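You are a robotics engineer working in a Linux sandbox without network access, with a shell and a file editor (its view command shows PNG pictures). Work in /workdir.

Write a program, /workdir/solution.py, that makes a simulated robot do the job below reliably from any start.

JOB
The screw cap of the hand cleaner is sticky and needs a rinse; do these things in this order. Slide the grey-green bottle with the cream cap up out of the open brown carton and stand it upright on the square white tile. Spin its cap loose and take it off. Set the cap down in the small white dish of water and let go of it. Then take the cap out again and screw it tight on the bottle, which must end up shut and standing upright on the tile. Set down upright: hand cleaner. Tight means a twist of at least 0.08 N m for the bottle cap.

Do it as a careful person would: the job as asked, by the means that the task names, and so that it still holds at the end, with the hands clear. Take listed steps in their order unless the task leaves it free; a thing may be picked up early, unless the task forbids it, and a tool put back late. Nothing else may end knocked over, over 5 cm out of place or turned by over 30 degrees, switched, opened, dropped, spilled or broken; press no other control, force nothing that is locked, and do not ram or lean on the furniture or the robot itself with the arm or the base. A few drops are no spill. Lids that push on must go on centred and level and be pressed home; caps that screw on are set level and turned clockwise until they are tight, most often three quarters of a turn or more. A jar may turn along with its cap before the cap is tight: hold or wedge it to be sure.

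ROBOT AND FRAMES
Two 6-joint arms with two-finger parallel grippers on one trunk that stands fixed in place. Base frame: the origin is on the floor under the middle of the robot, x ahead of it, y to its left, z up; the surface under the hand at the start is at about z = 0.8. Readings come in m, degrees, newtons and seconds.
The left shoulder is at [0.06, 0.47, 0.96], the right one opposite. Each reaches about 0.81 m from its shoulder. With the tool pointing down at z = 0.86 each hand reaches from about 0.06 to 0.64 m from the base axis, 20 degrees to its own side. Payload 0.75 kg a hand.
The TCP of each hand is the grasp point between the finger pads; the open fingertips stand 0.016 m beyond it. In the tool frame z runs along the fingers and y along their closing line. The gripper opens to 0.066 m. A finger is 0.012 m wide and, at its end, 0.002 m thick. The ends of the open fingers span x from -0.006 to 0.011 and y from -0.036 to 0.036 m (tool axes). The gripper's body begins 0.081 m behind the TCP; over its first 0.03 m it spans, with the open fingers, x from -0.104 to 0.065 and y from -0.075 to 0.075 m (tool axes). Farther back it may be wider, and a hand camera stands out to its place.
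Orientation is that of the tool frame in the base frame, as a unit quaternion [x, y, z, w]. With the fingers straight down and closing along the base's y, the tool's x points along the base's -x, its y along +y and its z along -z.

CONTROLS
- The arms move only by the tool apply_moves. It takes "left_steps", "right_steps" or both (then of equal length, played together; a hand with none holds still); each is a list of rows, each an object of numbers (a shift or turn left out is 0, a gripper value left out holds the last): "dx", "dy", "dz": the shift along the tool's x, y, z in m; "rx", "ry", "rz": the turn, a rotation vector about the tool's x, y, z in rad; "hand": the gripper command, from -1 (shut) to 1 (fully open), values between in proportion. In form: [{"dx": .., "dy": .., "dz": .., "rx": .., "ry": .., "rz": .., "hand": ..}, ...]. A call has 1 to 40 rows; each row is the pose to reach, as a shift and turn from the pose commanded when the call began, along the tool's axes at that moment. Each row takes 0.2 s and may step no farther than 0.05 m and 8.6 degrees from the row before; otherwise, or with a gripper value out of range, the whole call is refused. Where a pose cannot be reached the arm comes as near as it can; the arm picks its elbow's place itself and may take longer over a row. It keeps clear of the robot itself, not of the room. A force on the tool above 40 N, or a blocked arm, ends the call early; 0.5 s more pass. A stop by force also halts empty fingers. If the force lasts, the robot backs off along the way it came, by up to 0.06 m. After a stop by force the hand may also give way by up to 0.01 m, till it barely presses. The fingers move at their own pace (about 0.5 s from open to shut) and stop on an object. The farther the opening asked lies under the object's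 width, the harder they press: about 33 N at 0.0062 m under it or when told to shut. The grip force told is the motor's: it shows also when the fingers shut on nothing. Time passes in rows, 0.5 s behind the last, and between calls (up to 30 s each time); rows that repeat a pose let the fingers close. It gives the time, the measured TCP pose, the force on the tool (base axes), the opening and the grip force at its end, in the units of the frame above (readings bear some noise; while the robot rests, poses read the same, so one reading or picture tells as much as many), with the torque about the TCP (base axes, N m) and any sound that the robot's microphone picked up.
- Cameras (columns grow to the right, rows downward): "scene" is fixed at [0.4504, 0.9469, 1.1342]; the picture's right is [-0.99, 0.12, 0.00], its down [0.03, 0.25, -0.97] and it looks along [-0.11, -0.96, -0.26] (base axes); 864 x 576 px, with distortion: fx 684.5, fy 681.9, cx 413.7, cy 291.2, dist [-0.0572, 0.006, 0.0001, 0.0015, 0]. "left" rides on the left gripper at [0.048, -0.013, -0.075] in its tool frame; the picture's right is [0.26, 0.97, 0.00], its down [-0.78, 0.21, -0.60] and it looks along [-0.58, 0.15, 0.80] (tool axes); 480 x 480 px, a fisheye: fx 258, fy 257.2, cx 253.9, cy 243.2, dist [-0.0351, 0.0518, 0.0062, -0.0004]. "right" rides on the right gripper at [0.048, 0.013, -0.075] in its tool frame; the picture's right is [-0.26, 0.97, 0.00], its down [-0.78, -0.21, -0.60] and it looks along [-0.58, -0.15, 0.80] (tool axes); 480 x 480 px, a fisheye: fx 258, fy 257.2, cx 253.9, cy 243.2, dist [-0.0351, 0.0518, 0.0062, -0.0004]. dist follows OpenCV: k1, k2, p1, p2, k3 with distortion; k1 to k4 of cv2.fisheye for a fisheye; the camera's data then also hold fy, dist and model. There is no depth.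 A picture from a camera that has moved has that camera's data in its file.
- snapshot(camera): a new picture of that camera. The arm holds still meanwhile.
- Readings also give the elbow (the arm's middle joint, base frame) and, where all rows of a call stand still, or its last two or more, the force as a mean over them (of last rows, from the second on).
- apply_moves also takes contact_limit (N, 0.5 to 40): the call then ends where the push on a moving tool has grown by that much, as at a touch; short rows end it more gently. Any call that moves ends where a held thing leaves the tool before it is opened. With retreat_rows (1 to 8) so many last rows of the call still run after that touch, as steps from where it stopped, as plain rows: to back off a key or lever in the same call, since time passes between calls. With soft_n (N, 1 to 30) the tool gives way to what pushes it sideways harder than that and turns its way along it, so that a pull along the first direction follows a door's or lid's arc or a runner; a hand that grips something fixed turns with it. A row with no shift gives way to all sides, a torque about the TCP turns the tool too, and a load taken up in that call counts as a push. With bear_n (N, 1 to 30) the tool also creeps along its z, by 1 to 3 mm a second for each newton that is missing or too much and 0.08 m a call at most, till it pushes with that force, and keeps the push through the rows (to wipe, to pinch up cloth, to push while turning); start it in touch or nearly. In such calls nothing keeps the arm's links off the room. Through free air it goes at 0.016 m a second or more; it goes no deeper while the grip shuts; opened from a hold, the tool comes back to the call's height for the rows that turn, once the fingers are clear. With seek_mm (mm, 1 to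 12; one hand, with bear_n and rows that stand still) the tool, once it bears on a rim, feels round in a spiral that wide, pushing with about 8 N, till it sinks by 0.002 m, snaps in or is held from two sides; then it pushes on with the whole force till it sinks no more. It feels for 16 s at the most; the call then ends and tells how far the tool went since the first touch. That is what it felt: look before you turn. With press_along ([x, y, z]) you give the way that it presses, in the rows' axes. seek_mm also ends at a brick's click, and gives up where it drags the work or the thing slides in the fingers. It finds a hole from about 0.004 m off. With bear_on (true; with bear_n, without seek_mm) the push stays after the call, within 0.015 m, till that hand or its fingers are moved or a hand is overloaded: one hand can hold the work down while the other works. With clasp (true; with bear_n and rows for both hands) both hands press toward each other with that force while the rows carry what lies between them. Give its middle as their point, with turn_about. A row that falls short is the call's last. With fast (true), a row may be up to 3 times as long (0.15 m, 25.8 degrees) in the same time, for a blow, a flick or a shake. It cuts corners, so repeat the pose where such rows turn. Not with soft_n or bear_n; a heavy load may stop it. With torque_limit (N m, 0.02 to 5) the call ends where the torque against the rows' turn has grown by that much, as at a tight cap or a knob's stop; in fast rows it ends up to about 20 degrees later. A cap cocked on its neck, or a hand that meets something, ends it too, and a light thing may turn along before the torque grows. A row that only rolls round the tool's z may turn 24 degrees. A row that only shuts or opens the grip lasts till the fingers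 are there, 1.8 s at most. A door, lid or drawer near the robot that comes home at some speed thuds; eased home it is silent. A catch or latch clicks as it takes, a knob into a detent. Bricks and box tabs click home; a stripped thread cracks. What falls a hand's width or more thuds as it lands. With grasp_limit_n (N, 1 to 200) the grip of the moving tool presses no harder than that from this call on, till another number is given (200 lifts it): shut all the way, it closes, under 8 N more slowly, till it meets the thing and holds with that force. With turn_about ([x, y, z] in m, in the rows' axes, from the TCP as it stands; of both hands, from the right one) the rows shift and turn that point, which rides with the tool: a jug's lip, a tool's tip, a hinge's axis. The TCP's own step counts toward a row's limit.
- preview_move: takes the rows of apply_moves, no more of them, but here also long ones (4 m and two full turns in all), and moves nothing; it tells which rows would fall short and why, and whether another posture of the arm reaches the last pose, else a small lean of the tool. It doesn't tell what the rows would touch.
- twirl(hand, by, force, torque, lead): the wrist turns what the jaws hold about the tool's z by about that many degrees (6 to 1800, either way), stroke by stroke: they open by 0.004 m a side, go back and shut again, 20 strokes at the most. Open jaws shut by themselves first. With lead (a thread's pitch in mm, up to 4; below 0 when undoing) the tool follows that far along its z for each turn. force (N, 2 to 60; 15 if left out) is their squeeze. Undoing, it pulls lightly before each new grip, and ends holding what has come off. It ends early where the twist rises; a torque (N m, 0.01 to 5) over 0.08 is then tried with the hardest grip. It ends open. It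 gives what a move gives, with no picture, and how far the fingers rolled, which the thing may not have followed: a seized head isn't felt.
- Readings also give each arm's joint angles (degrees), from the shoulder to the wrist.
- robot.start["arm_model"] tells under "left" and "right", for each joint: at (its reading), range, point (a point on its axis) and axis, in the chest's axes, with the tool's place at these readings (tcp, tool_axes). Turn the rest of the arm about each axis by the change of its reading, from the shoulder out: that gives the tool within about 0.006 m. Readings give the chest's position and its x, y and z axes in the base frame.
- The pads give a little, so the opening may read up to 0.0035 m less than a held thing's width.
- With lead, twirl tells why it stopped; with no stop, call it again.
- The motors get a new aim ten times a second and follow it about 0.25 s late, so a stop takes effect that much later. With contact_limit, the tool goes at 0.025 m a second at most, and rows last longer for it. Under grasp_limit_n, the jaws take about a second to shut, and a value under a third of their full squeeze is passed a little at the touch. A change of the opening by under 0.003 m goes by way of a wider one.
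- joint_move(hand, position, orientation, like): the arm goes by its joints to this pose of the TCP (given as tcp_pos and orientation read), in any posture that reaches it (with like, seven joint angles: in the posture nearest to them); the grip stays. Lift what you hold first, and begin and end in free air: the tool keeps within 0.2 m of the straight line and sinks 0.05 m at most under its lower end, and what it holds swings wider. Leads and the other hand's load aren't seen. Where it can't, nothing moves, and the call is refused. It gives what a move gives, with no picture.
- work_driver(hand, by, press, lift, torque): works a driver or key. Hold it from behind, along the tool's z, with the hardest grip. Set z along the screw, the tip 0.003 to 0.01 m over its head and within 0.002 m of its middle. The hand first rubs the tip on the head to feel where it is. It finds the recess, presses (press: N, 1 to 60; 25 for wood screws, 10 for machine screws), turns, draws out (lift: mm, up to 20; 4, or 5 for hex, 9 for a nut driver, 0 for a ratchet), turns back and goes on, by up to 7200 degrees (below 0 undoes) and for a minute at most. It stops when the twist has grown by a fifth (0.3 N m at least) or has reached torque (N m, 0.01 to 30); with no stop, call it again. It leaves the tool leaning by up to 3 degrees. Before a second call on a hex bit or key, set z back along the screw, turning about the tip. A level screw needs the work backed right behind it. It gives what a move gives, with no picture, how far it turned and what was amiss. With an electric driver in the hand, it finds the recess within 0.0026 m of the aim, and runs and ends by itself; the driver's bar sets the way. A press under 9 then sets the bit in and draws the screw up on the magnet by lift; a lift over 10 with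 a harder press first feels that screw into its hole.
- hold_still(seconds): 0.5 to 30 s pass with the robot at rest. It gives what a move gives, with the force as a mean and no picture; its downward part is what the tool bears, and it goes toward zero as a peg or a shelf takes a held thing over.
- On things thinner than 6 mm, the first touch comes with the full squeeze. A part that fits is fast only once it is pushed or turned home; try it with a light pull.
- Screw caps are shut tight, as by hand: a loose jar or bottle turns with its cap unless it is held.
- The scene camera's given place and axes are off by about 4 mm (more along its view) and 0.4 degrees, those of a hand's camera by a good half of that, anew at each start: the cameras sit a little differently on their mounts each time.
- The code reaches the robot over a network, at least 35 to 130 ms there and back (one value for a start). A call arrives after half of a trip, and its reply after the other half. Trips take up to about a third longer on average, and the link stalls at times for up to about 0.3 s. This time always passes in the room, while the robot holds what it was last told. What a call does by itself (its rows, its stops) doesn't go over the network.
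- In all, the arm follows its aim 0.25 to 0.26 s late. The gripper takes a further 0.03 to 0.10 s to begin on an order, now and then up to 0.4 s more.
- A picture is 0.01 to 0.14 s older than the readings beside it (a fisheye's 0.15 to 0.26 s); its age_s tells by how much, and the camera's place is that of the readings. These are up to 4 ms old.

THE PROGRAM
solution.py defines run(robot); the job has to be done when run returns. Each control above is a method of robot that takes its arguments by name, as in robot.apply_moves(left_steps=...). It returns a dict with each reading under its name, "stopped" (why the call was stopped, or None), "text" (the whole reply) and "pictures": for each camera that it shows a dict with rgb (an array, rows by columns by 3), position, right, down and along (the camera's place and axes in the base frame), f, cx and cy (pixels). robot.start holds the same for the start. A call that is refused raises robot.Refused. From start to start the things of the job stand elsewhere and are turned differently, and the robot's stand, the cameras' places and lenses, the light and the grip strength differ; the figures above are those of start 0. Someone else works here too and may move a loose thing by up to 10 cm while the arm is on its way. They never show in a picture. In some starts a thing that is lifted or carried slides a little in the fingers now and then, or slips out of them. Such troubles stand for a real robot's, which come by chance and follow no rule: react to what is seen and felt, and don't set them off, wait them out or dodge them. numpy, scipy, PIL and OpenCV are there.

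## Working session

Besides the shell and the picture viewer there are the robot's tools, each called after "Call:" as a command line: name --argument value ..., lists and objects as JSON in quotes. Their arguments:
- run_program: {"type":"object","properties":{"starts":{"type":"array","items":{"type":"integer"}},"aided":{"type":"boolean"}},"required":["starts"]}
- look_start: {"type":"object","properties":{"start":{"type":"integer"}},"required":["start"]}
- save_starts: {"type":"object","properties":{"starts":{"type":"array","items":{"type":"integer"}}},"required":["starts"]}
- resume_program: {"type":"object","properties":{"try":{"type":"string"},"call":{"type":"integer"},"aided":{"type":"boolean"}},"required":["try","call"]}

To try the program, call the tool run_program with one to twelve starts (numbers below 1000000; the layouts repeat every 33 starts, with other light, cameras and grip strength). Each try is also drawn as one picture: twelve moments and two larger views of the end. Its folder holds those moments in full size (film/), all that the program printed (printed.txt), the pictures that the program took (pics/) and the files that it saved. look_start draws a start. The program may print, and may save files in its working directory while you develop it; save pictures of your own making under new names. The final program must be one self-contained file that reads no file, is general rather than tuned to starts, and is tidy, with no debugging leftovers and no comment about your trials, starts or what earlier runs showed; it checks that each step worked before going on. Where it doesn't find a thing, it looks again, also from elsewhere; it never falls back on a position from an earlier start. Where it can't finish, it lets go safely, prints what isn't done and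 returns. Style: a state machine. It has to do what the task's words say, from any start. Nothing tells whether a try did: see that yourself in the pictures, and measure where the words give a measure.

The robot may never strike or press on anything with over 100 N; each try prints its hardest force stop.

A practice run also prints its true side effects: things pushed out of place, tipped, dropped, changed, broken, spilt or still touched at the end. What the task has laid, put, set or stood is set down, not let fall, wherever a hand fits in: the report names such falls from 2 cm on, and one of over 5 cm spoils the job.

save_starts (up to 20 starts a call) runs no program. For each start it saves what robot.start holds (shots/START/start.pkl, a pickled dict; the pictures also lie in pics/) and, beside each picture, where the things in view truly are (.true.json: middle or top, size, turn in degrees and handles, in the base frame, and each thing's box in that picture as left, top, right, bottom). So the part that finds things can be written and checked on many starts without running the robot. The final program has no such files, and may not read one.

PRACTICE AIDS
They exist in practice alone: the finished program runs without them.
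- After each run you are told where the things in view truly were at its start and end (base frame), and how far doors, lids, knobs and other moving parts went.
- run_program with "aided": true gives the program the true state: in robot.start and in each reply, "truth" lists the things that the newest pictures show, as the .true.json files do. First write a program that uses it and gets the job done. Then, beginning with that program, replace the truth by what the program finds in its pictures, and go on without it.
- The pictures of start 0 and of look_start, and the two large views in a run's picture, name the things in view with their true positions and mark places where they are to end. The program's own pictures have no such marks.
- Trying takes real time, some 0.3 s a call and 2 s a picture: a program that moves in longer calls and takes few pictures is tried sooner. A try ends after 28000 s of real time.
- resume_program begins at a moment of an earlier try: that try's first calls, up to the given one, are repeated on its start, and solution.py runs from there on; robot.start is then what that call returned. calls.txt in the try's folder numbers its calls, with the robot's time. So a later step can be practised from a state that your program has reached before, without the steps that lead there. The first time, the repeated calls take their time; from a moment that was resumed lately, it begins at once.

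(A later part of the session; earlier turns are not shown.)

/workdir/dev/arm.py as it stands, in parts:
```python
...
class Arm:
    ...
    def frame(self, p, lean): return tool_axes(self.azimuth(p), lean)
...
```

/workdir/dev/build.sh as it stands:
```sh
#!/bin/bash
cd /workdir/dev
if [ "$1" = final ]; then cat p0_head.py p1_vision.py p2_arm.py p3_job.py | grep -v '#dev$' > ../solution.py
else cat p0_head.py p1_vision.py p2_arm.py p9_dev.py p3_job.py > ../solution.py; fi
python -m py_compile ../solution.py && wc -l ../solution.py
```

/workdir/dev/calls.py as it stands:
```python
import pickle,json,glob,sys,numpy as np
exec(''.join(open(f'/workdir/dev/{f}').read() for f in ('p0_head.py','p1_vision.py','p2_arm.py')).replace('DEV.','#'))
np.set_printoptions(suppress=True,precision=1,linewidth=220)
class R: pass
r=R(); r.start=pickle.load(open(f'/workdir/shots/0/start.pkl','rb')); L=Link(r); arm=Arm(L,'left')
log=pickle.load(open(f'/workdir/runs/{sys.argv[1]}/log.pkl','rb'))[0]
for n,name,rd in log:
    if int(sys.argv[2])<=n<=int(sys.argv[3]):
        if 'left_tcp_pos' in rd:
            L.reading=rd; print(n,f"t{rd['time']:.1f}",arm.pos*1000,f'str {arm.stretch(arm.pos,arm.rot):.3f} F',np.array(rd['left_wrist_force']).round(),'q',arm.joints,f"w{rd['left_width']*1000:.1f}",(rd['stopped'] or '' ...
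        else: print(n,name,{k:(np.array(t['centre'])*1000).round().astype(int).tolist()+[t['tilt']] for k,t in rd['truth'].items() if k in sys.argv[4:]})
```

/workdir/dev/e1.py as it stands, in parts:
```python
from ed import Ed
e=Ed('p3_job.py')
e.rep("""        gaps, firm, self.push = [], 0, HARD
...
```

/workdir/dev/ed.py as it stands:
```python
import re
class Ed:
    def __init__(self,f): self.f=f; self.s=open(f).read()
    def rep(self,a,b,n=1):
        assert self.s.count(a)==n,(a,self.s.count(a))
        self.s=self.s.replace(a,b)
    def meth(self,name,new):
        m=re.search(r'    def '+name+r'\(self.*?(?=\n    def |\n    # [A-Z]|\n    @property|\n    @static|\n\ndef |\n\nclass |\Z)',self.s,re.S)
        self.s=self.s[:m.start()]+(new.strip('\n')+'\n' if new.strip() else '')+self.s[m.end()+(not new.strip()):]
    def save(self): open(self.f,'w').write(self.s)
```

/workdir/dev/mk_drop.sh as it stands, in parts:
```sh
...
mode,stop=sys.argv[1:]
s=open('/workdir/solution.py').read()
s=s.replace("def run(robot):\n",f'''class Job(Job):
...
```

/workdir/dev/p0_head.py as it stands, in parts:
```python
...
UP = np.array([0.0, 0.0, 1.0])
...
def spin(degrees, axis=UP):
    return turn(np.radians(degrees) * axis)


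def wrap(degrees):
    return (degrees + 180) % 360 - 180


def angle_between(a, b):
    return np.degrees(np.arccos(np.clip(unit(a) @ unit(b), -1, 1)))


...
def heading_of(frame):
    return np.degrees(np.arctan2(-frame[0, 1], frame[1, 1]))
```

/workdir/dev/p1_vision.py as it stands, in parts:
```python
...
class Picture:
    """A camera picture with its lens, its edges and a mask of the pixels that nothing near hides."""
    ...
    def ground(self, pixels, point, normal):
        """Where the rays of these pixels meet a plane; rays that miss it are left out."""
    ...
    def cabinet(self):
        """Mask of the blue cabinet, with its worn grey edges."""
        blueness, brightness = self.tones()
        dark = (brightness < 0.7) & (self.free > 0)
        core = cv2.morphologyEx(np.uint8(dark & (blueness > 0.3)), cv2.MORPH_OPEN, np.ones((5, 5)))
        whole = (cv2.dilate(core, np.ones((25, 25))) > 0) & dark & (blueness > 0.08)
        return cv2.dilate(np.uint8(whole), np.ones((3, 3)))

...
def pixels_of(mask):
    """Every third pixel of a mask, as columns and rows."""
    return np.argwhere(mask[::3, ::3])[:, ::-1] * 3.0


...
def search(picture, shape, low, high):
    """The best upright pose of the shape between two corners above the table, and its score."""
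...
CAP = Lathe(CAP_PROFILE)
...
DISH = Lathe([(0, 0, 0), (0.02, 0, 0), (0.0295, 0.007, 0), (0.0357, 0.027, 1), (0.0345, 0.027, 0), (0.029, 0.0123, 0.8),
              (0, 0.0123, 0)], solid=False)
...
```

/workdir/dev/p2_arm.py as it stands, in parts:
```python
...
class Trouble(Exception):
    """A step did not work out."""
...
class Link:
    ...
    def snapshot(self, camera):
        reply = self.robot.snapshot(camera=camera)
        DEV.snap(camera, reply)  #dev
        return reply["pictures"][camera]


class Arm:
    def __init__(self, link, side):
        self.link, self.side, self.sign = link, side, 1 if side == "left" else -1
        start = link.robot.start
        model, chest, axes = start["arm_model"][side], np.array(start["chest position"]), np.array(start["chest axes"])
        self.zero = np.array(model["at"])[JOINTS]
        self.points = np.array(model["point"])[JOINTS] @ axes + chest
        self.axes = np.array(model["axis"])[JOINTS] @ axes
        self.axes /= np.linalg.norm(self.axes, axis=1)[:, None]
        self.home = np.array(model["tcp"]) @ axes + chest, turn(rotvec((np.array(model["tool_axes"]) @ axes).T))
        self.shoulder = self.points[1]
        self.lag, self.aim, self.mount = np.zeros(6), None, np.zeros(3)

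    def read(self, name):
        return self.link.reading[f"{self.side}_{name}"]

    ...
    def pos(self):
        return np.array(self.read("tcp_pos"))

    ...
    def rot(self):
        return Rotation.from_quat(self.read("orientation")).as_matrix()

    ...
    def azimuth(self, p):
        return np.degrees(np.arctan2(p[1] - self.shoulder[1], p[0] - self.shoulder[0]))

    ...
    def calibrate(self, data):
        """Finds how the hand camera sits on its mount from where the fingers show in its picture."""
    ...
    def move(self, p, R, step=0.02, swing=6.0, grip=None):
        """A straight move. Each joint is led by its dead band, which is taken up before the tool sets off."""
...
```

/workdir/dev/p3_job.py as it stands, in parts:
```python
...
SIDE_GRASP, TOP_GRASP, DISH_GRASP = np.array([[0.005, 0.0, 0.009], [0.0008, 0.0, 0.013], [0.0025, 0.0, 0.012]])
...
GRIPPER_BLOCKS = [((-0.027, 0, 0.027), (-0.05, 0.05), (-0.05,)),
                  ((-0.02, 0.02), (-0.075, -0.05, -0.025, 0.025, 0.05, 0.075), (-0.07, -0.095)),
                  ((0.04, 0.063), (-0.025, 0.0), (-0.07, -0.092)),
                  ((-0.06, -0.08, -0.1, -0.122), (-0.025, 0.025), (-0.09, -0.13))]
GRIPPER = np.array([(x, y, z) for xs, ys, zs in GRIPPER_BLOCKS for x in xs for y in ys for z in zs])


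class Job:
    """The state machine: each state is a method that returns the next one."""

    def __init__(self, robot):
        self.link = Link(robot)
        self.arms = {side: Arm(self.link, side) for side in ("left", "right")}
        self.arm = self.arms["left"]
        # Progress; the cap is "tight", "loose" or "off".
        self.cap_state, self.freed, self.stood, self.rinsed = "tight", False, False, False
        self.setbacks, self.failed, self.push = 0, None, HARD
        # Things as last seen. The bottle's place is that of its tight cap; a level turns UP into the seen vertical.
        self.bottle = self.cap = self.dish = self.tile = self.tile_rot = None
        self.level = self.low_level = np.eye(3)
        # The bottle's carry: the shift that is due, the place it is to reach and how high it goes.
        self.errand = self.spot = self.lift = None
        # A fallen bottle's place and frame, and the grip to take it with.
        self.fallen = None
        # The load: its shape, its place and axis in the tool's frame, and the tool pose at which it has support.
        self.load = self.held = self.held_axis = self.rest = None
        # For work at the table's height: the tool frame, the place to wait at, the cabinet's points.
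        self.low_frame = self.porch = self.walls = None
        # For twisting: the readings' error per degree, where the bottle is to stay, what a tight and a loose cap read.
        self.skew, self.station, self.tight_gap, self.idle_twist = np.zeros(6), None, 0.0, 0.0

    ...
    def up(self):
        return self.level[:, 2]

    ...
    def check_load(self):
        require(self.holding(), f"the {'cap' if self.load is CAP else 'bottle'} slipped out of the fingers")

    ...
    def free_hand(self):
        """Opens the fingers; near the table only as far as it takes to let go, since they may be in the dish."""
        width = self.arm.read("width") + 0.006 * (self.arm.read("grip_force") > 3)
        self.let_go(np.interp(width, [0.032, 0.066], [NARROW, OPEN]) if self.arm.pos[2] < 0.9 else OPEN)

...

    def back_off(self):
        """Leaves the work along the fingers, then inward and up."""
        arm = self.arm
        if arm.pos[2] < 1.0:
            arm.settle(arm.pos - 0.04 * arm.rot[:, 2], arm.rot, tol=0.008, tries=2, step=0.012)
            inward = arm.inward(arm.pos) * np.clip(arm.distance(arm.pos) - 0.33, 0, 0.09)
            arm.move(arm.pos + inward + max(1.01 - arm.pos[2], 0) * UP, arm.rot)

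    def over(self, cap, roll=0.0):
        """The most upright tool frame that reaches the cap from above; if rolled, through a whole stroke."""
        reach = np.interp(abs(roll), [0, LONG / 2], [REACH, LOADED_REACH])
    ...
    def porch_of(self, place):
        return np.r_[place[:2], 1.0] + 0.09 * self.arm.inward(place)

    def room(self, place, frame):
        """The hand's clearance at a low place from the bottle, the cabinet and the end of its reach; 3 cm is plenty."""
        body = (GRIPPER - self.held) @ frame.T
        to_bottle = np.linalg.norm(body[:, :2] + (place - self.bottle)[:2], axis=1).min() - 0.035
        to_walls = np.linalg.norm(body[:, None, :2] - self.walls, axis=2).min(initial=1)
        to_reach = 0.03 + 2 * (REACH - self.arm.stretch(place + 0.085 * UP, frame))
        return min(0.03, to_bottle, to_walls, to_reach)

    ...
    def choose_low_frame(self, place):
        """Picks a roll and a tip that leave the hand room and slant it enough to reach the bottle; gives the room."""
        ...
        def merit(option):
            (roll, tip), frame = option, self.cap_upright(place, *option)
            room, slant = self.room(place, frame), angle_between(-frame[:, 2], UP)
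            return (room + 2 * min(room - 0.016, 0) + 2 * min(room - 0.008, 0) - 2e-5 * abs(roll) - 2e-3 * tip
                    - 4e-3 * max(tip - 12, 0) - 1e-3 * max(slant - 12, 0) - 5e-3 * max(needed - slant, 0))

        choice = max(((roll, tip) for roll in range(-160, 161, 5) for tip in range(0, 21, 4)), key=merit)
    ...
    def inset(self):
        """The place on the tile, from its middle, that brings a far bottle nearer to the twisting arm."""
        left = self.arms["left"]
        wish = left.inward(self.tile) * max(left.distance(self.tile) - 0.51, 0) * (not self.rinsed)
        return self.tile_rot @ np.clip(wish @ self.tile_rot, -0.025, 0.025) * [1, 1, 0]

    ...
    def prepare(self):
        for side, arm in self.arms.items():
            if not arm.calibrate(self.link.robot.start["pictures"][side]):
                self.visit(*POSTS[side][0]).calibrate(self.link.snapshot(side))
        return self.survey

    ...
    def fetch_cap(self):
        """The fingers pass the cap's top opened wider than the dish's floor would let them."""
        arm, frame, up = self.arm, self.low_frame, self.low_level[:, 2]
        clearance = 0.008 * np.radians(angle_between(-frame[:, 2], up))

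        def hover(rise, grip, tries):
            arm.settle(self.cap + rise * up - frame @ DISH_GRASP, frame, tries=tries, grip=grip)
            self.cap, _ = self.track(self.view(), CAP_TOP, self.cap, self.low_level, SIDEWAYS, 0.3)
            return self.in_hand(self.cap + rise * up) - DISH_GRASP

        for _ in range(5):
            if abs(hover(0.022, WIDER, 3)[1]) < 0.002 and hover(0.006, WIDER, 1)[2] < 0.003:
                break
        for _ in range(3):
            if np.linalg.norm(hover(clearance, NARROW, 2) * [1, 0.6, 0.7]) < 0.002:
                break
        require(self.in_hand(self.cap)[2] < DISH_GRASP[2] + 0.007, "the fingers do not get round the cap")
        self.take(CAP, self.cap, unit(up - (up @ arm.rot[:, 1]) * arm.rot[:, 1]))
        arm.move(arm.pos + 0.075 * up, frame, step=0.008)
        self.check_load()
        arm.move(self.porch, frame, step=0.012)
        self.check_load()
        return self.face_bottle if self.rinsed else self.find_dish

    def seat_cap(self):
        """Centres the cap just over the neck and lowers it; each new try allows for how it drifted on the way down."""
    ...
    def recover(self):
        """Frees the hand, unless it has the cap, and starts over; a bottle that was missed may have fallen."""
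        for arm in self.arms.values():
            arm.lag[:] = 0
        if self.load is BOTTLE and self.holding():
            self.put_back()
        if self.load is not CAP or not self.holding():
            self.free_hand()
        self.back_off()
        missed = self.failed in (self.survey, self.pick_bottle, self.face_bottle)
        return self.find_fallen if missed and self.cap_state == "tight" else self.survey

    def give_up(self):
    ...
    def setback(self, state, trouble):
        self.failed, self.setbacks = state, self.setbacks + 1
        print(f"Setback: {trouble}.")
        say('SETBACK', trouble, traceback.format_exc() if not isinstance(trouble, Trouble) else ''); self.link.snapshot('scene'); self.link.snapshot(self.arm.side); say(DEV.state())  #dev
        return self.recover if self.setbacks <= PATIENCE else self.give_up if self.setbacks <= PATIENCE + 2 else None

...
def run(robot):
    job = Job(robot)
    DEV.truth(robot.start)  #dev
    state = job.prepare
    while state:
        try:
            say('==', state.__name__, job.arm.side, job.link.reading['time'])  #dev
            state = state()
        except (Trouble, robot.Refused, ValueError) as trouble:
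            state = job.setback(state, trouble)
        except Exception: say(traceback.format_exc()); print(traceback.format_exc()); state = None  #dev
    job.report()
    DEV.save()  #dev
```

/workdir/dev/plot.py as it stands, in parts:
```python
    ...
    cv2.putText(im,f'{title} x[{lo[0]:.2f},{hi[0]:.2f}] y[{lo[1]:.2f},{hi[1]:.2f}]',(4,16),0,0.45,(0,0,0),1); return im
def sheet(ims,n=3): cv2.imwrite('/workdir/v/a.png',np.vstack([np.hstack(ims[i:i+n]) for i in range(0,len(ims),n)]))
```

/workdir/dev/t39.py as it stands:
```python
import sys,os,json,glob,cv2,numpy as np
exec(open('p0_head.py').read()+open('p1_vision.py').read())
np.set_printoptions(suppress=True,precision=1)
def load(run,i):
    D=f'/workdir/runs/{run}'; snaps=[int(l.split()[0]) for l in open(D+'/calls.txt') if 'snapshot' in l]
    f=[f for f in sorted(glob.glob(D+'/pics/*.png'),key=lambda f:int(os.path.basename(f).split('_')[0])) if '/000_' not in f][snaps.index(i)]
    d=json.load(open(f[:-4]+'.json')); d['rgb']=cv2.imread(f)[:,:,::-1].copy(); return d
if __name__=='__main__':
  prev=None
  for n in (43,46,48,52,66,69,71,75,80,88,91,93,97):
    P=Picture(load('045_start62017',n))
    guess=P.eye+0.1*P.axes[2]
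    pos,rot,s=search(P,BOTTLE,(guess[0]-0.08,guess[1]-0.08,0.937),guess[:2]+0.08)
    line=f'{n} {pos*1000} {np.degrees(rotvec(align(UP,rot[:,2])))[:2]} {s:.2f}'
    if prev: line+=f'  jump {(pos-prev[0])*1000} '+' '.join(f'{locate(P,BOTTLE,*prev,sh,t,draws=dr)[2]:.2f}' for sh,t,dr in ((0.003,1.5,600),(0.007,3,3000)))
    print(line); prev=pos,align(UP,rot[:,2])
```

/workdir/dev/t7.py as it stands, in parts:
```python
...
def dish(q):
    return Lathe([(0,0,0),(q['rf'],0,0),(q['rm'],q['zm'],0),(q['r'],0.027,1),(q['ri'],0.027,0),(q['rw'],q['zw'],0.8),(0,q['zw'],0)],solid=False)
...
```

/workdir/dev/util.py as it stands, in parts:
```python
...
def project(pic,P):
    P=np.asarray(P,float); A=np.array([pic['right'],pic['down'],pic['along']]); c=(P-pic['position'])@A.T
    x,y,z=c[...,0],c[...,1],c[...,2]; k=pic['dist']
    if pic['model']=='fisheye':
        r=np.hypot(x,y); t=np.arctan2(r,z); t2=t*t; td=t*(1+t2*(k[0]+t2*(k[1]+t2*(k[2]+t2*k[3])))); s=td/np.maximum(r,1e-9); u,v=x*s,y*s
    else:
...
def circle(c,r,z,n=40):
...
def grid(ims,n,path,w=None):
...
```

```bash
cd /workdir/dev; cp final_v12.py ../solution.py; R=$(ls ../runs | grep start73010 | tail -1); echo $R; sed -n '/== find_dish/,$p' ../runs/$R/out.txt | grep -v '^ \|^Trace\|^Trouble\|^$' | cut -c1-200 | head -24; python calls.py $R 104 130 | cut -c1-190
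```

```text
056_start73010
[117] == find_dish left 204.4
[119]   scan DISH 0.87 [542 334 803] tilt [ 1.9 -2.7] hand [-66.8 101.3 340.9] [0.539, 0.329, 0.813]
[121]   scan DISH 0.9 [537 332 795] tilt [ 1.  -1.8] hand [ 28.9  -2.9 222.7] [0.539, 0.329, 0.813]
[121]   room (15, 0) 9.94 1130 slant 5.89 needed 4.0
[122] == dip_cap left 213.7
[126]   see DISH 0.9 [537 331 799] tilt [1.2 1.2] hand [-7.1 -7.5 96.7] [0.539, 0.329, 0.813]
[130]   see DISH 0.84 [537 331 799] tilt [1.3 1.2] hand [ 6.3 -0.2 60.2] [0.539, 0.329, 0.813]
[132]   see DISH 0.8 [538 330 799] tilt [1.3 1.2] hand [ 0.6 -2.  33.7] [0.539, 0.329, 0.813]
[133]   dipped [ 0.2  0.2 10.7] [ 3.5 -0.7  8.9] 23.0
[136]   see CAP_TOP 0.82 [535 331 811] tilt [1.3 1.4] hand [ 2.3  0.4 48.2] B[506 144 871] y99 t0 C[535 330 811] y-110 t0
[136] == fetch_cap left 233.0
[138]   see CAP_TOP 0.76 [535 331 811] tilt [1.2 1.5] hand [ 4.9 -0.2 35.2] B[506 144 871] y99 t0 C[535 330 811] y-110 t0
[140]   see CAP_TOP 0.71 [535 331 811] tilt [1.3 1.5] hand [ 8.6  0.4 20.7] B[506 144 871] y99 t0 C[535 330 811] y-110 t0
[142]   see CAP_TOP 0.67 [535 331 811] tilt [1.3 1.5] hand [ 2.4 -0.7 12.1] B[506 144 871] y99 t0 C[535 330 811] y-110 t0
[145] == face_bottle left 246.4
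[148]   scan BODY 0.84 [507 147 935] tilt [ 2.5 -0.2] hand [25.9  2.5 90.7] B[506 144 871] y99 t0 C[ 506  141 1020] y-145 t10
[151]   see BODY 0.82 [507 146 936] tilt [2.1 0.2] hand [ 8.3 -0.3 52. ] B[506 144 871] y99 t0 C[505 144 979] y-145 t3
[151] == seat_cap left 255.4
[152]   slant 5.97 stretch 569.02
[156]   see CAP 0.69 [506 145 965] tilt [2.6 0.7] hand [ 2.5 -0.1 11.5] B[506 144 871] y99 t0 C[505 143 967] y-145 t0
[156]   see BODY 0.78 [507 146 936] tilt [2.1 0.2] hand [ 5.2  0.2 40.1] B[506 144 871] y99 t0 C[505 143 967] y-145 t0
[156]   gap [-0.7  0.1 28.7]
[160]   see CAP 0.73 [505 146 953] tilt [2.5 0.8] hand [ 2.5  0.1 11.5] B[506 144 871] y99 t0 C[505 144 955] y-144 t1
[160]   see BODY 0.79 [507 146 936] tilt [2.1 0.2] hand [ 2.8  0.1 28. ] B[506 144 871] y99 t0 C[505 144 955] y-144 t1
104 t184.9 [507.4 148.2 948.2] str 0.553 F [-22.  13.  -5.] q [ 33.5  35.5  59.2   6.3  76.8 -39.1] w52.6 
105 t186.3 [506.  148.  949.7] str 0.554 F [-21.  14.  -6.] q [ 33.6  35.6  58.7   6.3  77.7 -39.3] w52.6 
106 snap left {}
107 t189.2 [506.  147.9 950.9] str 0.556 F [ 9. -6. 14.] q [ 33.7  35.8  58.1   6.1  78.4 -39.3] w23.8 
108 t192.2 [504.3 145.1 951.8] str 0.554 F [-16.  13.   4.] q [39.3 35.4 58.9 -8.7 77.5 40. ] w23.8 
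109 t194.2 [505.7 144.5 952. ] str 0.555 F [-5.  4.  1.] q [39.3 35.6 58.6 -9.1 77.5 40. ] w52.6 
110 t196.1 [506.6 148.9 946.6] str 0.562 F [-21.  15.  -7.] q [36.4 37.7 55.2 -1.8 81.3  1.1] w52.6 
111 t197.5 [506.3 147.2 951.4] str 0.565 F [-20.  15.  -5.] q [36.5 38.2 53.5 -1.6 82.8  0.7] w52.6 
112 t198.9 [504.9 146.5 951.3] str 0.565 F [-13.  10.  -3.] q [36.6 38.2 53.4 -1.6 83.1  0.5] w52.6 
113 snap left {}
114 t200.7 [504.4 146.5 951.5] str 0.566 F [-22.  18.  -1.] q [36.7 38.3 53.2 -1.7 83.5  0.3] w23.0 
115 t202.3 [505.2 145.5 961. ] str 0.571 F [-23.  18.  -7.] q [36.8 38.9 50.4 -1.9 85.9  0.4] w23.0 
116 snap left {}
117 t204.4 [505.  149.  998.8] str 0.563 F [ 23. -18.   7.] q [36.1 32.7 54.4 -0.7 82.1  0. ] w23.0 
118 t206.8 [ 357.6  260.5 1105.5] str 0.455 F [13. -9.  7.] q [40.3 -9.4 93.9 -9.6 79.6 32.6] w23.0 
119 snap left {}
120 t210.4 [ 454.5  360.3 1002.2] str 0.377 F [ 3. -1.  8.] q [ 15.2  -6.8 114.3   1.   42.5  -0.7] w23.0 
121 snap left {}
122 t213.7 [448.7 359.1 996.3] str 0.454 F [-16.   5.  -6.] q [17.8  6.6 94.2 -3.8 74.7 17.3] w23.0 
123 t216.8 [521.  333.  891.9] str 0.485 F [-17.   5.   2.] q [18.  26.7 84.9 -3.8 64.4 18.2] w23.0 
124 t218.2 [524.2 334.6 894.8] str 0.487 F [-18.   5.  -2.] q [17.7 26.8 84.1 -3.7 64.8 17.8] w23.0 
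125 t219.6 [522.1 334.4 895. ] str 0.487 F [-15.   6.  -1.] q [17.9 26.8 84.1 -4.  65.4 18.1] w23.0 
126 snap left {}
127 t222.0 [535.2 329.3 854.3] str 0.490 F [-16.   5.   1.] q [18.  32.3 83.2 -4.1 60.5 19. ] w23.0 
128 t223.8 [536.6 328.  855.3] str 0.491 F [10. -4. -6.] q [18.  32.3 83.  -4.1 60.3 18.6] w23.0 
129 t225.2 [537.6 329.  859.6] str 0.490 F [18. -6. -4.] q [17.8 31.7 83.1 -3.9 60.2 18.4] w23.0 
130 snap left {}
```

```bash
cd /workdir; cat > solution.py <<'E'
def run(robot):
    s=robot.start
    print({k:s[k] for k in ('time','left_tcp_pos','left_orientation','left_width','left_wrist_force','left_joint angles','left_elbow') if k in s})
    for cam in ('left','scene'):
        r=robot.snapshot(camera=cam)
E
python - <<'E'
import json,glob
for f in sorted(glob.glob('/workdir/shots/14/pics/*.true.json'))[:1]+sorted(glob.glob('/workdir/shots/14/*.true.json'))[:1]:
    for t in json.load(open(f)) if isinstance(json.load(open(f)),list) else json.load(open(f)).get('things',[]):
        if 'cabinet' in t['name'] or 'dish' in t['name']: print(t)
E
ls shots/14 shots/14/pics
```

```text
{'name': 'mixing dish', 'top': [0.539, 0.329, 0.804], 'size': [0.04, 0.04], 'yaw': 118.0}
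shots/14:
pics
start.pkl

shots/14/pics:
000_left.json
000_left.png
000_left.true.json
000_right.json
000_right.png
000_right.true.json
000_scene.json
000_scene.png
000_scene.true.json
```

Call:
resume_program --try "055_start73010" --call 111

```text
start 73010: the program ran to its end; ended at 207 s after 2 calls; force stops 0; side effects: cleaner bottle/cap is still touched; picture: runs/057_start73010/film.png
truly, at the start (base frame, m): hand cleaner bottle middle [0.495, -0.062, 0.869], turned 66.0 degrees; baking tile top [0.519, 0.12, 0.805], turned -111.0 degrees; bottle cap middle [0.495, -0.062, 0.936], turned 66.0 degrees; mixing dish top [0.539, 0.329, 0.804], turned 118.0 degrees; open carton middle [0.5, -0.07, 0.842], turned 90.0 degrees; baking tile middle [0.519, 0.12, 0.803], turned -111.0 degrees; mixing dish middle [0.539, 0.329, 0.813], turned 118.0 degrees
truly, at the end (base frame, m): hand cleaner bottle middle [0.503, 0.141, 0.871], turned 97.0 degrees; baking tile top [0.519, 0.12, 0.805], turned -111.0 degrees; bottle cap middle [0.52, 0.334, 0.884], turned 146.0 degrees; mixing dish top [0.539, 0.329, 0.804], turned 118.0 degrees; mixing dish middle [0.539, 0.329, 0.813], turned 118.0 degrees; baking tile middle [0.519, 0.12, 0.803], turned -111.0 degrees; clay block middle [0.822, 0.201, 0.808], turned 65.0 degrees; brush water glass middle [0.845, 0.425, 0.838], turned 90.0 degrees; clear plastic tray middle [0.865, 0.221, 0.81], turned 65.0 degrees; open carton middle [0.5, -0.07, 0.842], turned 90.0 degrees; glaze pot lid middle [0.92, 0.255, 0.843], turned -14.0 degrees; clear plastic box middle [0.811, 0.056, 0.818], turned 64.0 degrees; glaze pot middle [0.92, 0.255, 0.823], turned -14.0 degrees; copper mica jar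 lid middle [0.823, 0.065, 0.819], turned 25.0 degrees; clay offcut middle [0.869, 0.108, 0.818], turned 65.0 degrees; silver mica jar middle [0.831, 0.033, 0.819], turned -17.0 degrees
{'time': 206.9, 'left_tcp_pos': [0.5206, 0.3365, 0.8939], 'left_orientation': [0.797, 0.601, -0.058, 0.019], 'left_width': 0.023, 'left_wrist_force': [-2.4, 0.1, -1.2], 'left_joint angles': [13.5, 30.5, 0.0, 78.1, 6.7, 74.0, -94.5], 'left_elbow': [0.2582, 0.423, 1.1881]}
```

```bash
cd /workdir; cp dev/final_v12.py solution.py; ls runs | tail -2; ls runs/057*/pics
```

```text
056_start73010
057_start73010
140_left.json
140_left.png
141_scene.json
141_scene.png
```

```bash
cd /workdir/dev; python - <<'E'
from t39 import *
from util import grid
import pickle
R=Rotation.from_quat([0.797,0.601,-0.058,0.019]).as_matrix(); p=np.array([0.5206,0.3365,0.8939])
np.set_printoptions(precision=3)
print(R, heading_of(R), angle_between(-R[:,2],UP)); 
for b in (0.13,0.16,0.2,0.24): print(b,p-b*R[:,2])
for s in range(33):
  for cam in ('left','right','scene'):
    try: T=json.load(open(f'/workdir/shots/{s}/pics/000_{cam}.true.json'))
    except Exception: continue
    T=T if isinstance(T,list) else T['things']
    for t in T:
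        if 'top left' in t['name'] and s in (14,0): print(s,{k:v for k,v in t.items() if k!='box'})
a=cv2.imread('/workdir/runs/057_start73010/pics/141_scene.png')[:,:,::-1]
d=json.load(open('/workdir/runs/057_start73010/pics/141_scene.json')); d['rgb']=a; P=Picture(d)
a=np.clip((a/255.)**0.55*255,0,255).astype(np.uint8).copy()
for b in (0,0.13,0.2,0.24):
    u=P.project(p-b*R[:,2]); cv2.circle(a,tuple(int(x) for x in u),3,(255,0,0),-1)
cv2.imwrite('/workdir/v/a.jpg',cv2.resize(a[60:560,0:520,::-1],None,fx=1.8,fy=1.8))
print(d['position'],d['f'])
E
```

```text
[[ 0.271  0.96  -0.07 ]
 [ 0.956 -0.277 -0.1  ]
 [-0.115 -0.039 -0.993]] -106.09251343781206 6.9977175778857745
0.13 [0.53  0.349 1.023]
0.16 [0.532 0.352 1.053]
0.2 [0.535 0.356 1.092]
0.24 [0.537 0.36  1.132]
[0.2082, 0.8334, 1.1476] 714.8
```

View /workdir/v/a.jpg

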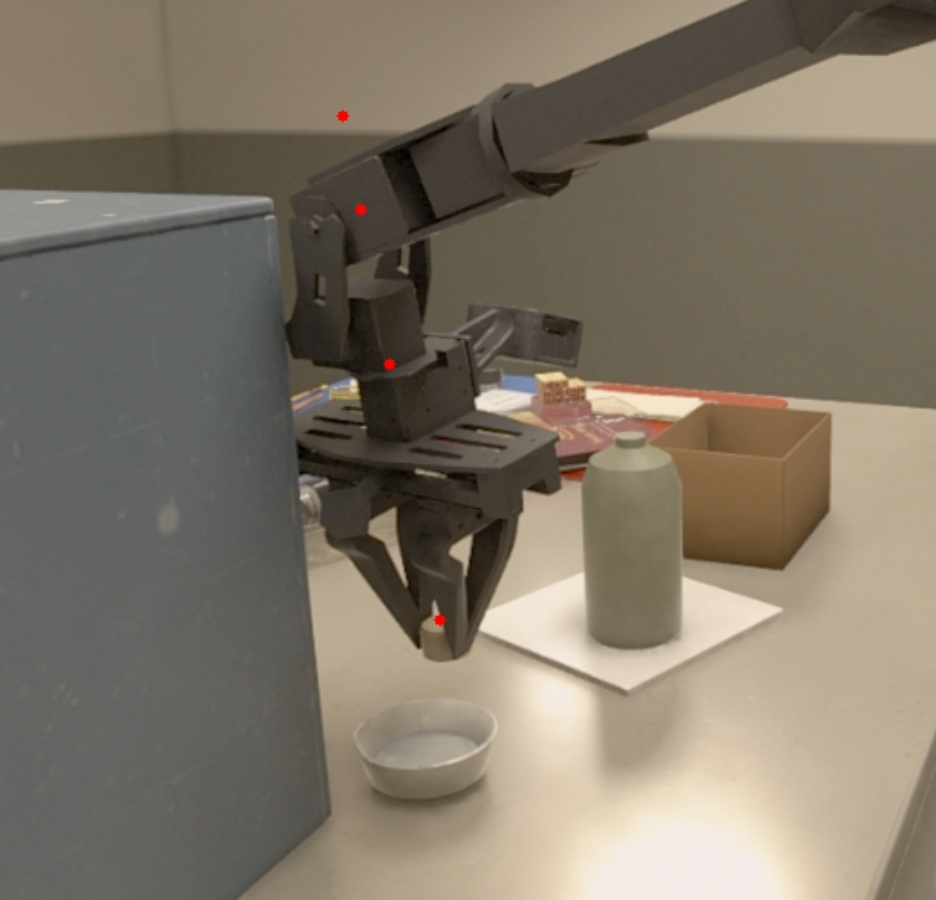

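```bash
cd /workdir/dev; cat > t46.py <<'E'
from t39 import *
import matplotlib; matplotlib.use('Agg'); import matplotlib.pyplot as plt
np.set_printoptions(precision=3)
R=Rotation.from_quat([0.797,0.601,-0.058,0.019]).as_matrix(); p=np.array([0.5206,0.3365,0.8939])
a=cv2.imread('/workdir/runs/057_start73010/pics/141_scene.png')[:,:,::-1]
d=json.load(open('/workdir/runs/057_start73010/pics/141_scene.json')); d['rgb']=a; P=Picture(d)
def hit(px,z):
    from scipy.optimize import least_squares
    return least_squares(lambda q:P.project(np.r_[q,z])-px,[0.5,0.35]).x
print('corner foot',hit(np.array([328/1.8,815/1.8+60]),0.8),'dish',hit(np.array([426/1.8,735/1.8+60]),0.825))
Q=Picture(load('055_start73010',109)); pos,rot,s=search(Q,DISH,(0.45,0.25,0.8),(0.62,0.42)); print(pos,s)
w=Q.ground(pixels_of(Q.cabinet()),pos,rot[:,2])-pos; w=w[np.abs(np.linalg.norm(w,axis=1)-0.14)<0.1,:2]+[0.539,0.329]
src=open('p3_job.py').read(); exec(src[:src.index('class Job')])
g=GRIPPER@R.T+p
plt.figure(figsize=(6,6)); plt.plot(*w.T,'b.',ms=3); plt.plot(g[:,0],g[:,1],'r.'); 
for b in (0.14,0.2): plt.plot(*(p-b*R[:,2])[:2],'ko')
plt.plot(0.539,0.329,'g+'); plt.axis('equal'); plt.xlim(0.4,0.7); plt.ylim(0.2,0.5); plt.grid(); plt.savefig('/workdir/v/a.png',dpi=90)
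E
python t46.py
```

```text
Traceback (most recent call last):
  File "/workdir/dev/t46.py", line 2, in <module>
    import matplotlib; matplotlib.use('Agg'); import matplotlib.pyplot as plt
    ^^^^^^^^^^^^^^^^^
ModuleNotFoundError: No module named 'matplotlib'
```

View /workdir/v/a.png

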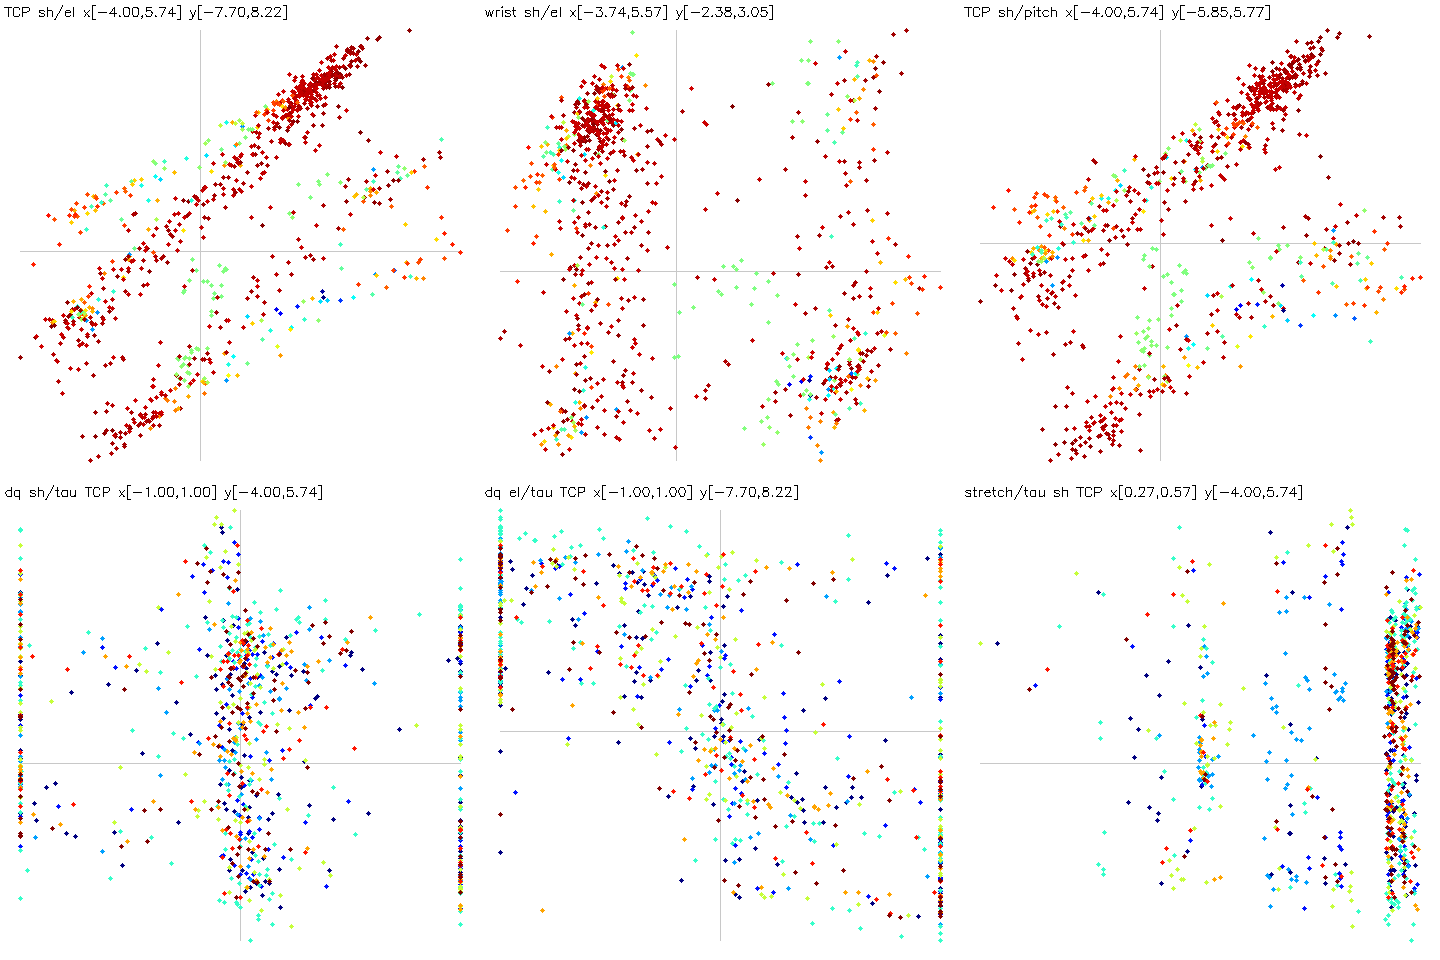

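```bash
cd /workdir/dev; sed -i '/matplotlib/d; /^plt\./d; /plt.plot/d' t46.py; cat >> t46.py <<'E'
im=np.full((700,700,3),255,np.uint8); px=lambda q:(int((q[0]-0.38)*2000),int((0.52-q[1])*2000))
for k in np.arange(0.2,0.8,0.05): cv2.line(im,px((k,0)),px((k,1)),(220,220,220)); cv2.line(im,px((0,k)),px((1,k)),(220,220,220)); cv2.putText(im,f'{k:.2f}',(px((k,0))[0],690),0,0.4,(0,0,0)); cv2.putText(im,f'{k:.2f}',(0,px((0,k))[1]),0,0.4,(0,0,0))
for q in w: cv2.circle(im,px(q),2,(255,0,0),-1)
for q in g: cv2.circle(im,px(q),3,(0,0,255),-1)
for b in (0.14,0.2): cv2.circle(im,px(p-b*R[:,2]),5,(0,0,0),-1)
cv2.circle(im,px((0.539,0.329)),70,(0,160,0))
cv2.imwrite('/workdir/v/a.png',im)
E
python t46.py
```

```text
corner foot [0.568 0.374] dish [0.539 0.328]
[0.537 0.334 0.796] 0.9108917637223505
```

View /workdir/v/a.png

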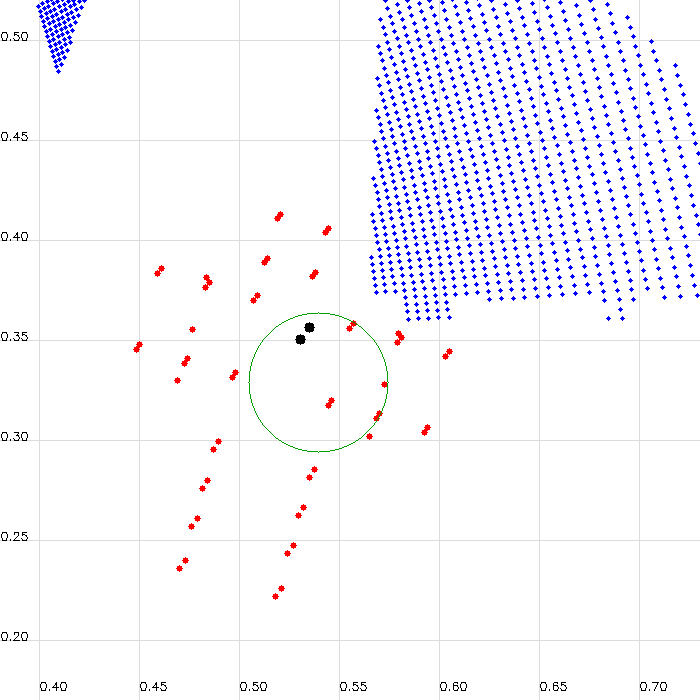

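```bash
cd /workdir/dev; cp p3_job.py bak11/p3_v12.py; python - <<'E'
from ed import Ed
e=Ed('p3_job.py')
e.rep('''GRIPPER = np.array([(x, y, z) for xs, ys, zs in GRIPPER_BLOCKS for x in xs for y in ys for z in zs])
''','''GRIPPER = np.array([(x, y, z) for xs, ys, zs in GRIPPER_BLOCKS for x in xs for y in ys for z in zs])
WRIST_FORK = np.array([(x, y, 0) for x in (-0.03, 0, 0.03) for y in (-0.036, 0, 0.036)])
''')
e.rep('''        # For work at the table's height: the tool frame, the place to wait at, the cabinet's points.
        self.low_frame = self.porch = self.walls = None
''','''        # For work at the table's height: the tool frame, the way in and out, the cabinet's points, frames that failed.
        self.low_frame, self.porch, self.walls, self.shunned = None, None, None, []
''')
e.rep('''        body = (GRIPPER - self.held) @ frame.T
        to_bottle''','''        fork = WRIST_FORK @ spin(self.arm.azimuth(place)).T
        body = np.vstack([GRIPPER @ frame.T, fork - 0.14 * frame[:, 2], fork - 0.21 * frame[:, 2]]) - frame @ self.held
        to_bottle''')
e.rep('''            return (room + 2 * min(room - 0.016, 0) + 2 * min(room - 0.008, 0) - 2e-5 * abs(roll) - 2e-3 * tip
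                    - 4e-3 * max(tip - 12, 0) - 1e-3 * max(slant - 12, 0) - 5e-3 * max(needed - slant, 0))
''','''            failures = sum(abs(wrap(heading_of(frame) - heading_of(other))) < 20 for other in self.shunned)
            return (room + 2 * min(room - 0.016, 0) + 2 * min(room - 0.008, 0) - 2e-5 * abs(roll) - 2e-3 * tip
                    - 4e-3 * max(tip - 12, 0) - 1e-3 * max(slant - 12, 0) - 5e-3 * max(needed - slant, 0)
                    - 0.02 * failures)
''')
e.rep('''    def back_off(self):
        """Leaves the work along the fingers, then inward and up."""
        arm = self.arm
        if arm.pos[2] < 1.0:
''','''    def back_off(self):
        """Leaves low work by its porch, and other work along the fingers, then inward and up."""
        arm = self.arm
        if self.porch is not None:
            if arm.pos[2] < 0.87:
                arm.move(np.r_[arm.pos[:2], 0.885], arm.rot, step=0.008)
            arm.move(self.porch, arm.rot, step=0.012)
            self.porch = None
        elif arm.pos[2] < 1.0:
''')
e.rep('''        arm.move(self.porch, frame, step=0.012)
        self.check_load()
        return self.face_bottle if self.rinsed else self.find_dish
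''','''        arm.move(self.porch, frame, step=0.012)
        self.porch = None
        self.check_load()
        return self.face_bottle if self.rinsed else self.find_dish
''')
e.rep('''            self.free_hand()
        self.back_off()
        missed''','''            self.free_hand()
        if self.failed in (self.dip_cap, self.fetch_cap):
            self.shunned.append(self.low_frame)
        self.back_off()
        missed''')
e.save()
E
cat > t47.py <<'E'
import pickle,json,glob,sys,numpy as np
def build(f):
    g={}; src=''.join(open(x).read() for x in ('p0_head.py','p1_vision.py','p2_arm.py',f))
    exec('\n'.join(l for l in src.split('\n') if not l.endswith('#dev')),g); return g
old,new=build('bak11/p3_v12.py'),build('p3_job.py')
class R: pass
r=R(); r.start=pickle.load(open('/workdir/shots/0/start.pkl','rb'))
rng=np.random.default_rng(1)
for s in range(33):
    T={}
    for f in glob.glob(f'/workdir/shots/{s}/pics/*.true.json'):
        J=json.load(open(f)); J=J if isinstance(J,list) else J['things']
        for t in J:
            if 'centre' in t: T[t['name']]=t
    if not all(k in T for k in ('open carton','mixing dish','baking tile')): print(s,'?'); continue
    c=np.array(T['open carton']['centre'][:2])+[0.068,0.444]; dish=np.r_[T['mixing dish']['centre'][:2],0.8]
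    w=np.array([(x,y) for x in np.arange(0,0.2,0.004) for y in np.arange(0,0.25,0.004)]+[(x,y) for x in np.arange(0.016,0.04,0.004) for y in (-0.013,-0.008)])+c-dish[:2]
    w=w[np.linalg.norm(w,axis=1)<0.24]; w=w[(w[:,0]+dish[0]<c[0]+0.07)|(w[:,1]+dish[1]<c[1]+0.07)][::2]
    if not len(w) or np.linalg.norm(w,axis=1).min()>0.11: continue
    line=f'{s:2d} wall {np.linalg.norm(w,axis=1).min()*1000:3.0f}'
    for k in range(3):
        dl=rng.normal(size=2)*2*(k>0); res=[]
        for g in (old,new):
            j=g['Job'](r); j.tile=np.array(T['baking tile']['centre']); j.tile_rot=g['spin'](T['baking tile']['yaw'])
            j.bottle=np.r_[(j.tile+j.inset())[:2],0.937]; j.walls=w; j.held=g['TOP_GRASP']
            j.held_axis=g['turn'](np.radians([dl[0]*0.5,dl[1],0]))@(g['UP']@j.over(j.bottle+0.016*g['UP']))
            j.choose_low_frame(dish); res.append(j)
        n=res[1]; line+=' |'
        for j in res:
            line+=f" r{new['wrap'](new['heading_of'](j.low_frame)-n.arm.azimuth(dish)):4.0f} s{new['angle_between'](-j.low_frame[:,2],new['UP']):2.0f} {n.room(dish,j.low_frame)*1000:2.0f}mm"
    print(line,flush=True)
E
time python t47.py
```

```text
 0 wall  61 | r-110 s 0 20mm r-110 s 0 20mm | r-115 s 3 22mm r-115 s 3 22mm | r-115 s 1 21mm r-115 s 1 21mm
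 1 wall  70 | r -95 s 0 24mm r -85 s 0 24mm | r -95 s 1 23mm r -85 s 1 23mm | r -95 s 1 21mm r   5 s 1 21mm
 8 wall  82 | r  25 s 5 30mm r  25 s 5 30mm | r  25 s 6 30mm r  25 s 6 30mm | r  25 s 4 29mm r  25 s 4 29mm
10 wall  52 | r -15 s16 15mm r -15 s16 15mm | r 100 s15 15mm r 100 s15 15mm | r -15 s18 18mm r -15 s18 18mm
14 ?
16 wall  82 | r  25 s 8 30mm r  25 s 8 30mm | r  25 s 7 30mm r  25 s 7 30mm | r  25 s 8 30mm r  25 s 8 30mm
19 ?
20 wall 103 | r -45 s 0 30mm r -45 s 0 30mm | r -45 s 4 30mm r -45 s 4 30mm | r -45 s 1 30mm r -45 s 1 30mm
22 wall  90 | r  35 s10 30mm r  35 s10 30mm | r  35 s10 30mm r  35 s10 30mm | r  35 s 9 28mm r  35 s 9 28mm
25 wall  92 | r  20 s 0 30mm r  20 s 0 30mm | r  20 s 0 30mm r  20 s 0 30mm | r  20 s 1 30mm r  20 s 1 30mm
30 ?
real	0m18.305s
user	0m17.543s
sys	0m0.960s
```

Call:
save_starts --starts '[73010]'

```text
shots/73010: start.pkl, pics/000_scene.true.json, pics/000_right.true.json, pics/000_left.true.json
```

```bash
cd /workdir/dev; python - <<'E'
s=open('t47.py').read()
s=s.replace("            if 'centre' in t: T[t['name']]=t\n","            if 'centre' in t: T[t['name']]=t\n            elif 'top' in t: T.setdefault(t['name'],{**t,'centre':t['top']})\n")
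s=s.replace("for s in range(33):","for s in (0,10,14,19,30):").replace("for k in range(3):","for k in range(10):").replace("n=res[1]; line+=' |'","n=res[1]; line+=' |' if k%4 else '\\n   '")
s=s.replace("print(s,'?'); continue","print(s,'?',list(T)); continue")
open('t48.py','w').write(s)
E
python t48.py
```

```text
 0 wall  61
    r-110 s 0 20mm r-110 s 0 20mm | r-115 s 3 22mm r-115 s 3 22mm | r-115 s 1 21mm r-115 s 1 21mm | r-110 s 1 16mm r-115 s 3 24mm
    r-115 s 1 20mm r-115 s 1 20mm | r-110 s 1 18mm r-110 s 1 18mm | r-110 s 1 18mm r-115 s 1 19mm | r-110 s 1 16mm r-115 s 3 24mm
    r-110 s 1 21mm r-110 s 1 21mm | r-110 s 1 18mm r-115 s 1 19mm
10 wall  52
    r -15 s16 15mm r -15 s16 15mm | r -15 s18 18mm r -15 s18 18mm | r  95 s13 14mm r  95 s13 14mm | r 100 s15 15mm r 100 s15 15mm
    r -15 s16 15mm r -15 s16 15mm | r -10 s14 17mm r -10 s14 17mm | r -15 s20 17mm r -15 s20 17mm | r -15 s17 17mm r -15 s17 17mm
    r -10 s13 13mm r -10 s13 13mm | r -15 s16 15mm r -15 s16 15mm
14 wall  54
    r -90 s 6  3mm r -95 s13 16mm | r -90 s 5  4mm r -95 s12 18mm | r -90 s 6  3mm r -95 s13 16mm | r -90 s 6  1mm r -95 s12 17mm
    r -90 s 8  3mm r  15 s 7  9mm | r -90 s 5  4mm r -95 s12 18mm | r -90 s 6  4mm r -95 s13 18mm | r -90 s 6  6mm r -95 s13 19mm
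    r -90 s 7  3mm r -95 s13 17mm | r -85 s 5  4mm r 105 s 6  9mm
19 wall  73
    r-140 s 2 17mm r-140 s 2 17mm | r-140 s 1 20mm r-140 s 1 20mm | r-140 s 1 19mm r-140 s 1 19mm | r-140 s 3 22mm r-140 s 3 22mm
    r-140 s 1 22mm r-140 s 1 22mm | r-140 s 2 19mm r-140 s 2 19mm | r-140 s 2 21mm r-140 s 2 21mm | r-140 s 3 22mm r-140 s 3 22mm
    r-140 s 1 22mm r-140 s 1 22mm | r-140 s 1 19mm r-140 s 1 19mm
30 ? ['hand cleaner bottle', 'baking tile', 'bottle cap', 'mixing dish']
```

```bash
cd /workdir/dev; ./build.sh; python - <<'E'
import pickle,numpy as np
g={}; src=''.join(open(x).read() for x in ('p0_head.py','p1_vision.py','p2_arm.py','p3_job.py'))
exec('\n'.join(l for l in src.split('\n') if not l.endswith('#dev')),g)
class R: pass
r=R(); r.start=st=pickle.load(open('/workdir/shots/73010/start.pkl','rb')); j=g['Job'](r)
for side,a in j.arms.items(): print(a.calibrate(st['pictures'][side]),a.mount)
base={k:st[k] for k in ('arm_model','chest position','chest axes')}
s=open('/workdir/solution.py').read()
s=s.replace("    job = Job(robot)\n",f"    robot.start = {{**{base!r}, **robot.start}}\n    job = Job(robot)\n")
pre=f"""job.arms['left'].mount, job.arms['right'].mount = np.array({[a.mount.tolist() for a in j.arms.values()]})
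job.bottle = job.cap = np.array([0.505, 0.143, 0.937]); job.freed = job.stood = True; job.cap_state = 'off'
job.tile, job.tile_rot = np.array([0.519, 0.12, 0.806]), spin(-111)
job.load, job.held, job.held_axis, job.low_frame = CAP, TOP_GRASP, UP @ job.arm.rot, job.arm.rot
job.porch = job.porch_of(np.array([0.537, 0.334, 0.8])); f = job.over(job.bottle + 0.016 * UP); job.rest = job.bottle + 0.003 * UP - f @ TOP_GRASP, f
state = job.setback(job.dip_cap, Trouble('test'))"""
s=s.replace("    state = job.prepare\n","".join("    "+l+"\n" for l in pre.split("\n")))
open('/workdir/solution.py','w').write(s)
E
python -m py_compile ../solution.py
```

```text
1337 ../solution.py
True [-0.00094455 -0.00112666  0.00020718]
True [0.00197689 0.0025249  0.00176542]
```

Call:
resume_program --try "055_start73010" --call 111 --aided true

```text
start 73010: the program ran to its end; ended at 458 s after 150 calls; force stops 0; side effects: none; picture: runs/059_start73010/film.png
truly, at the start (base frame, m): hand cleaner bottle middle [0.495, -0.062, 0.869], turned 66.0 degrees; baking tile top [0.519, 0.12, 0.805], turned -111.0 degrees; bottle cap middle [0.495, -0.062, 0.936], turned 66.0 degrees; mixing dish top [0.539, 0.329, 0.804], turned 118.0 degrees; open carton middle [0.5, -0.07, 0.842], turned 90.0 degrees; baking tile middle [0.519, 0.12, 0.803], turned -111.0 degrees; mixing dish middle [0.539, 0.329, 0.813], turned 118.0 degrees
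truly, at the end (base frame, m): hand cleaner bottle middle [0.496, 0.144, 0.871], turned -60.0 degrees; baking tile top [0.519, 0.12, 0.805], turned -111.0 degrees; bottle cap middle [0.496, 0.144, 0.938], turned 60.0 degrees; mixing dish top [0.537, 0.328, 0.804], turned 117.0 degrees; open carton middle [0.5, -0.07, 0.842], turned 90.0 degrees; mixing dish middle [0.537, 0.328, 0.813], turned 117.0 degrees
Setback: test.
The cap is rinsed and tight, and the bottle stands on the tile.
```

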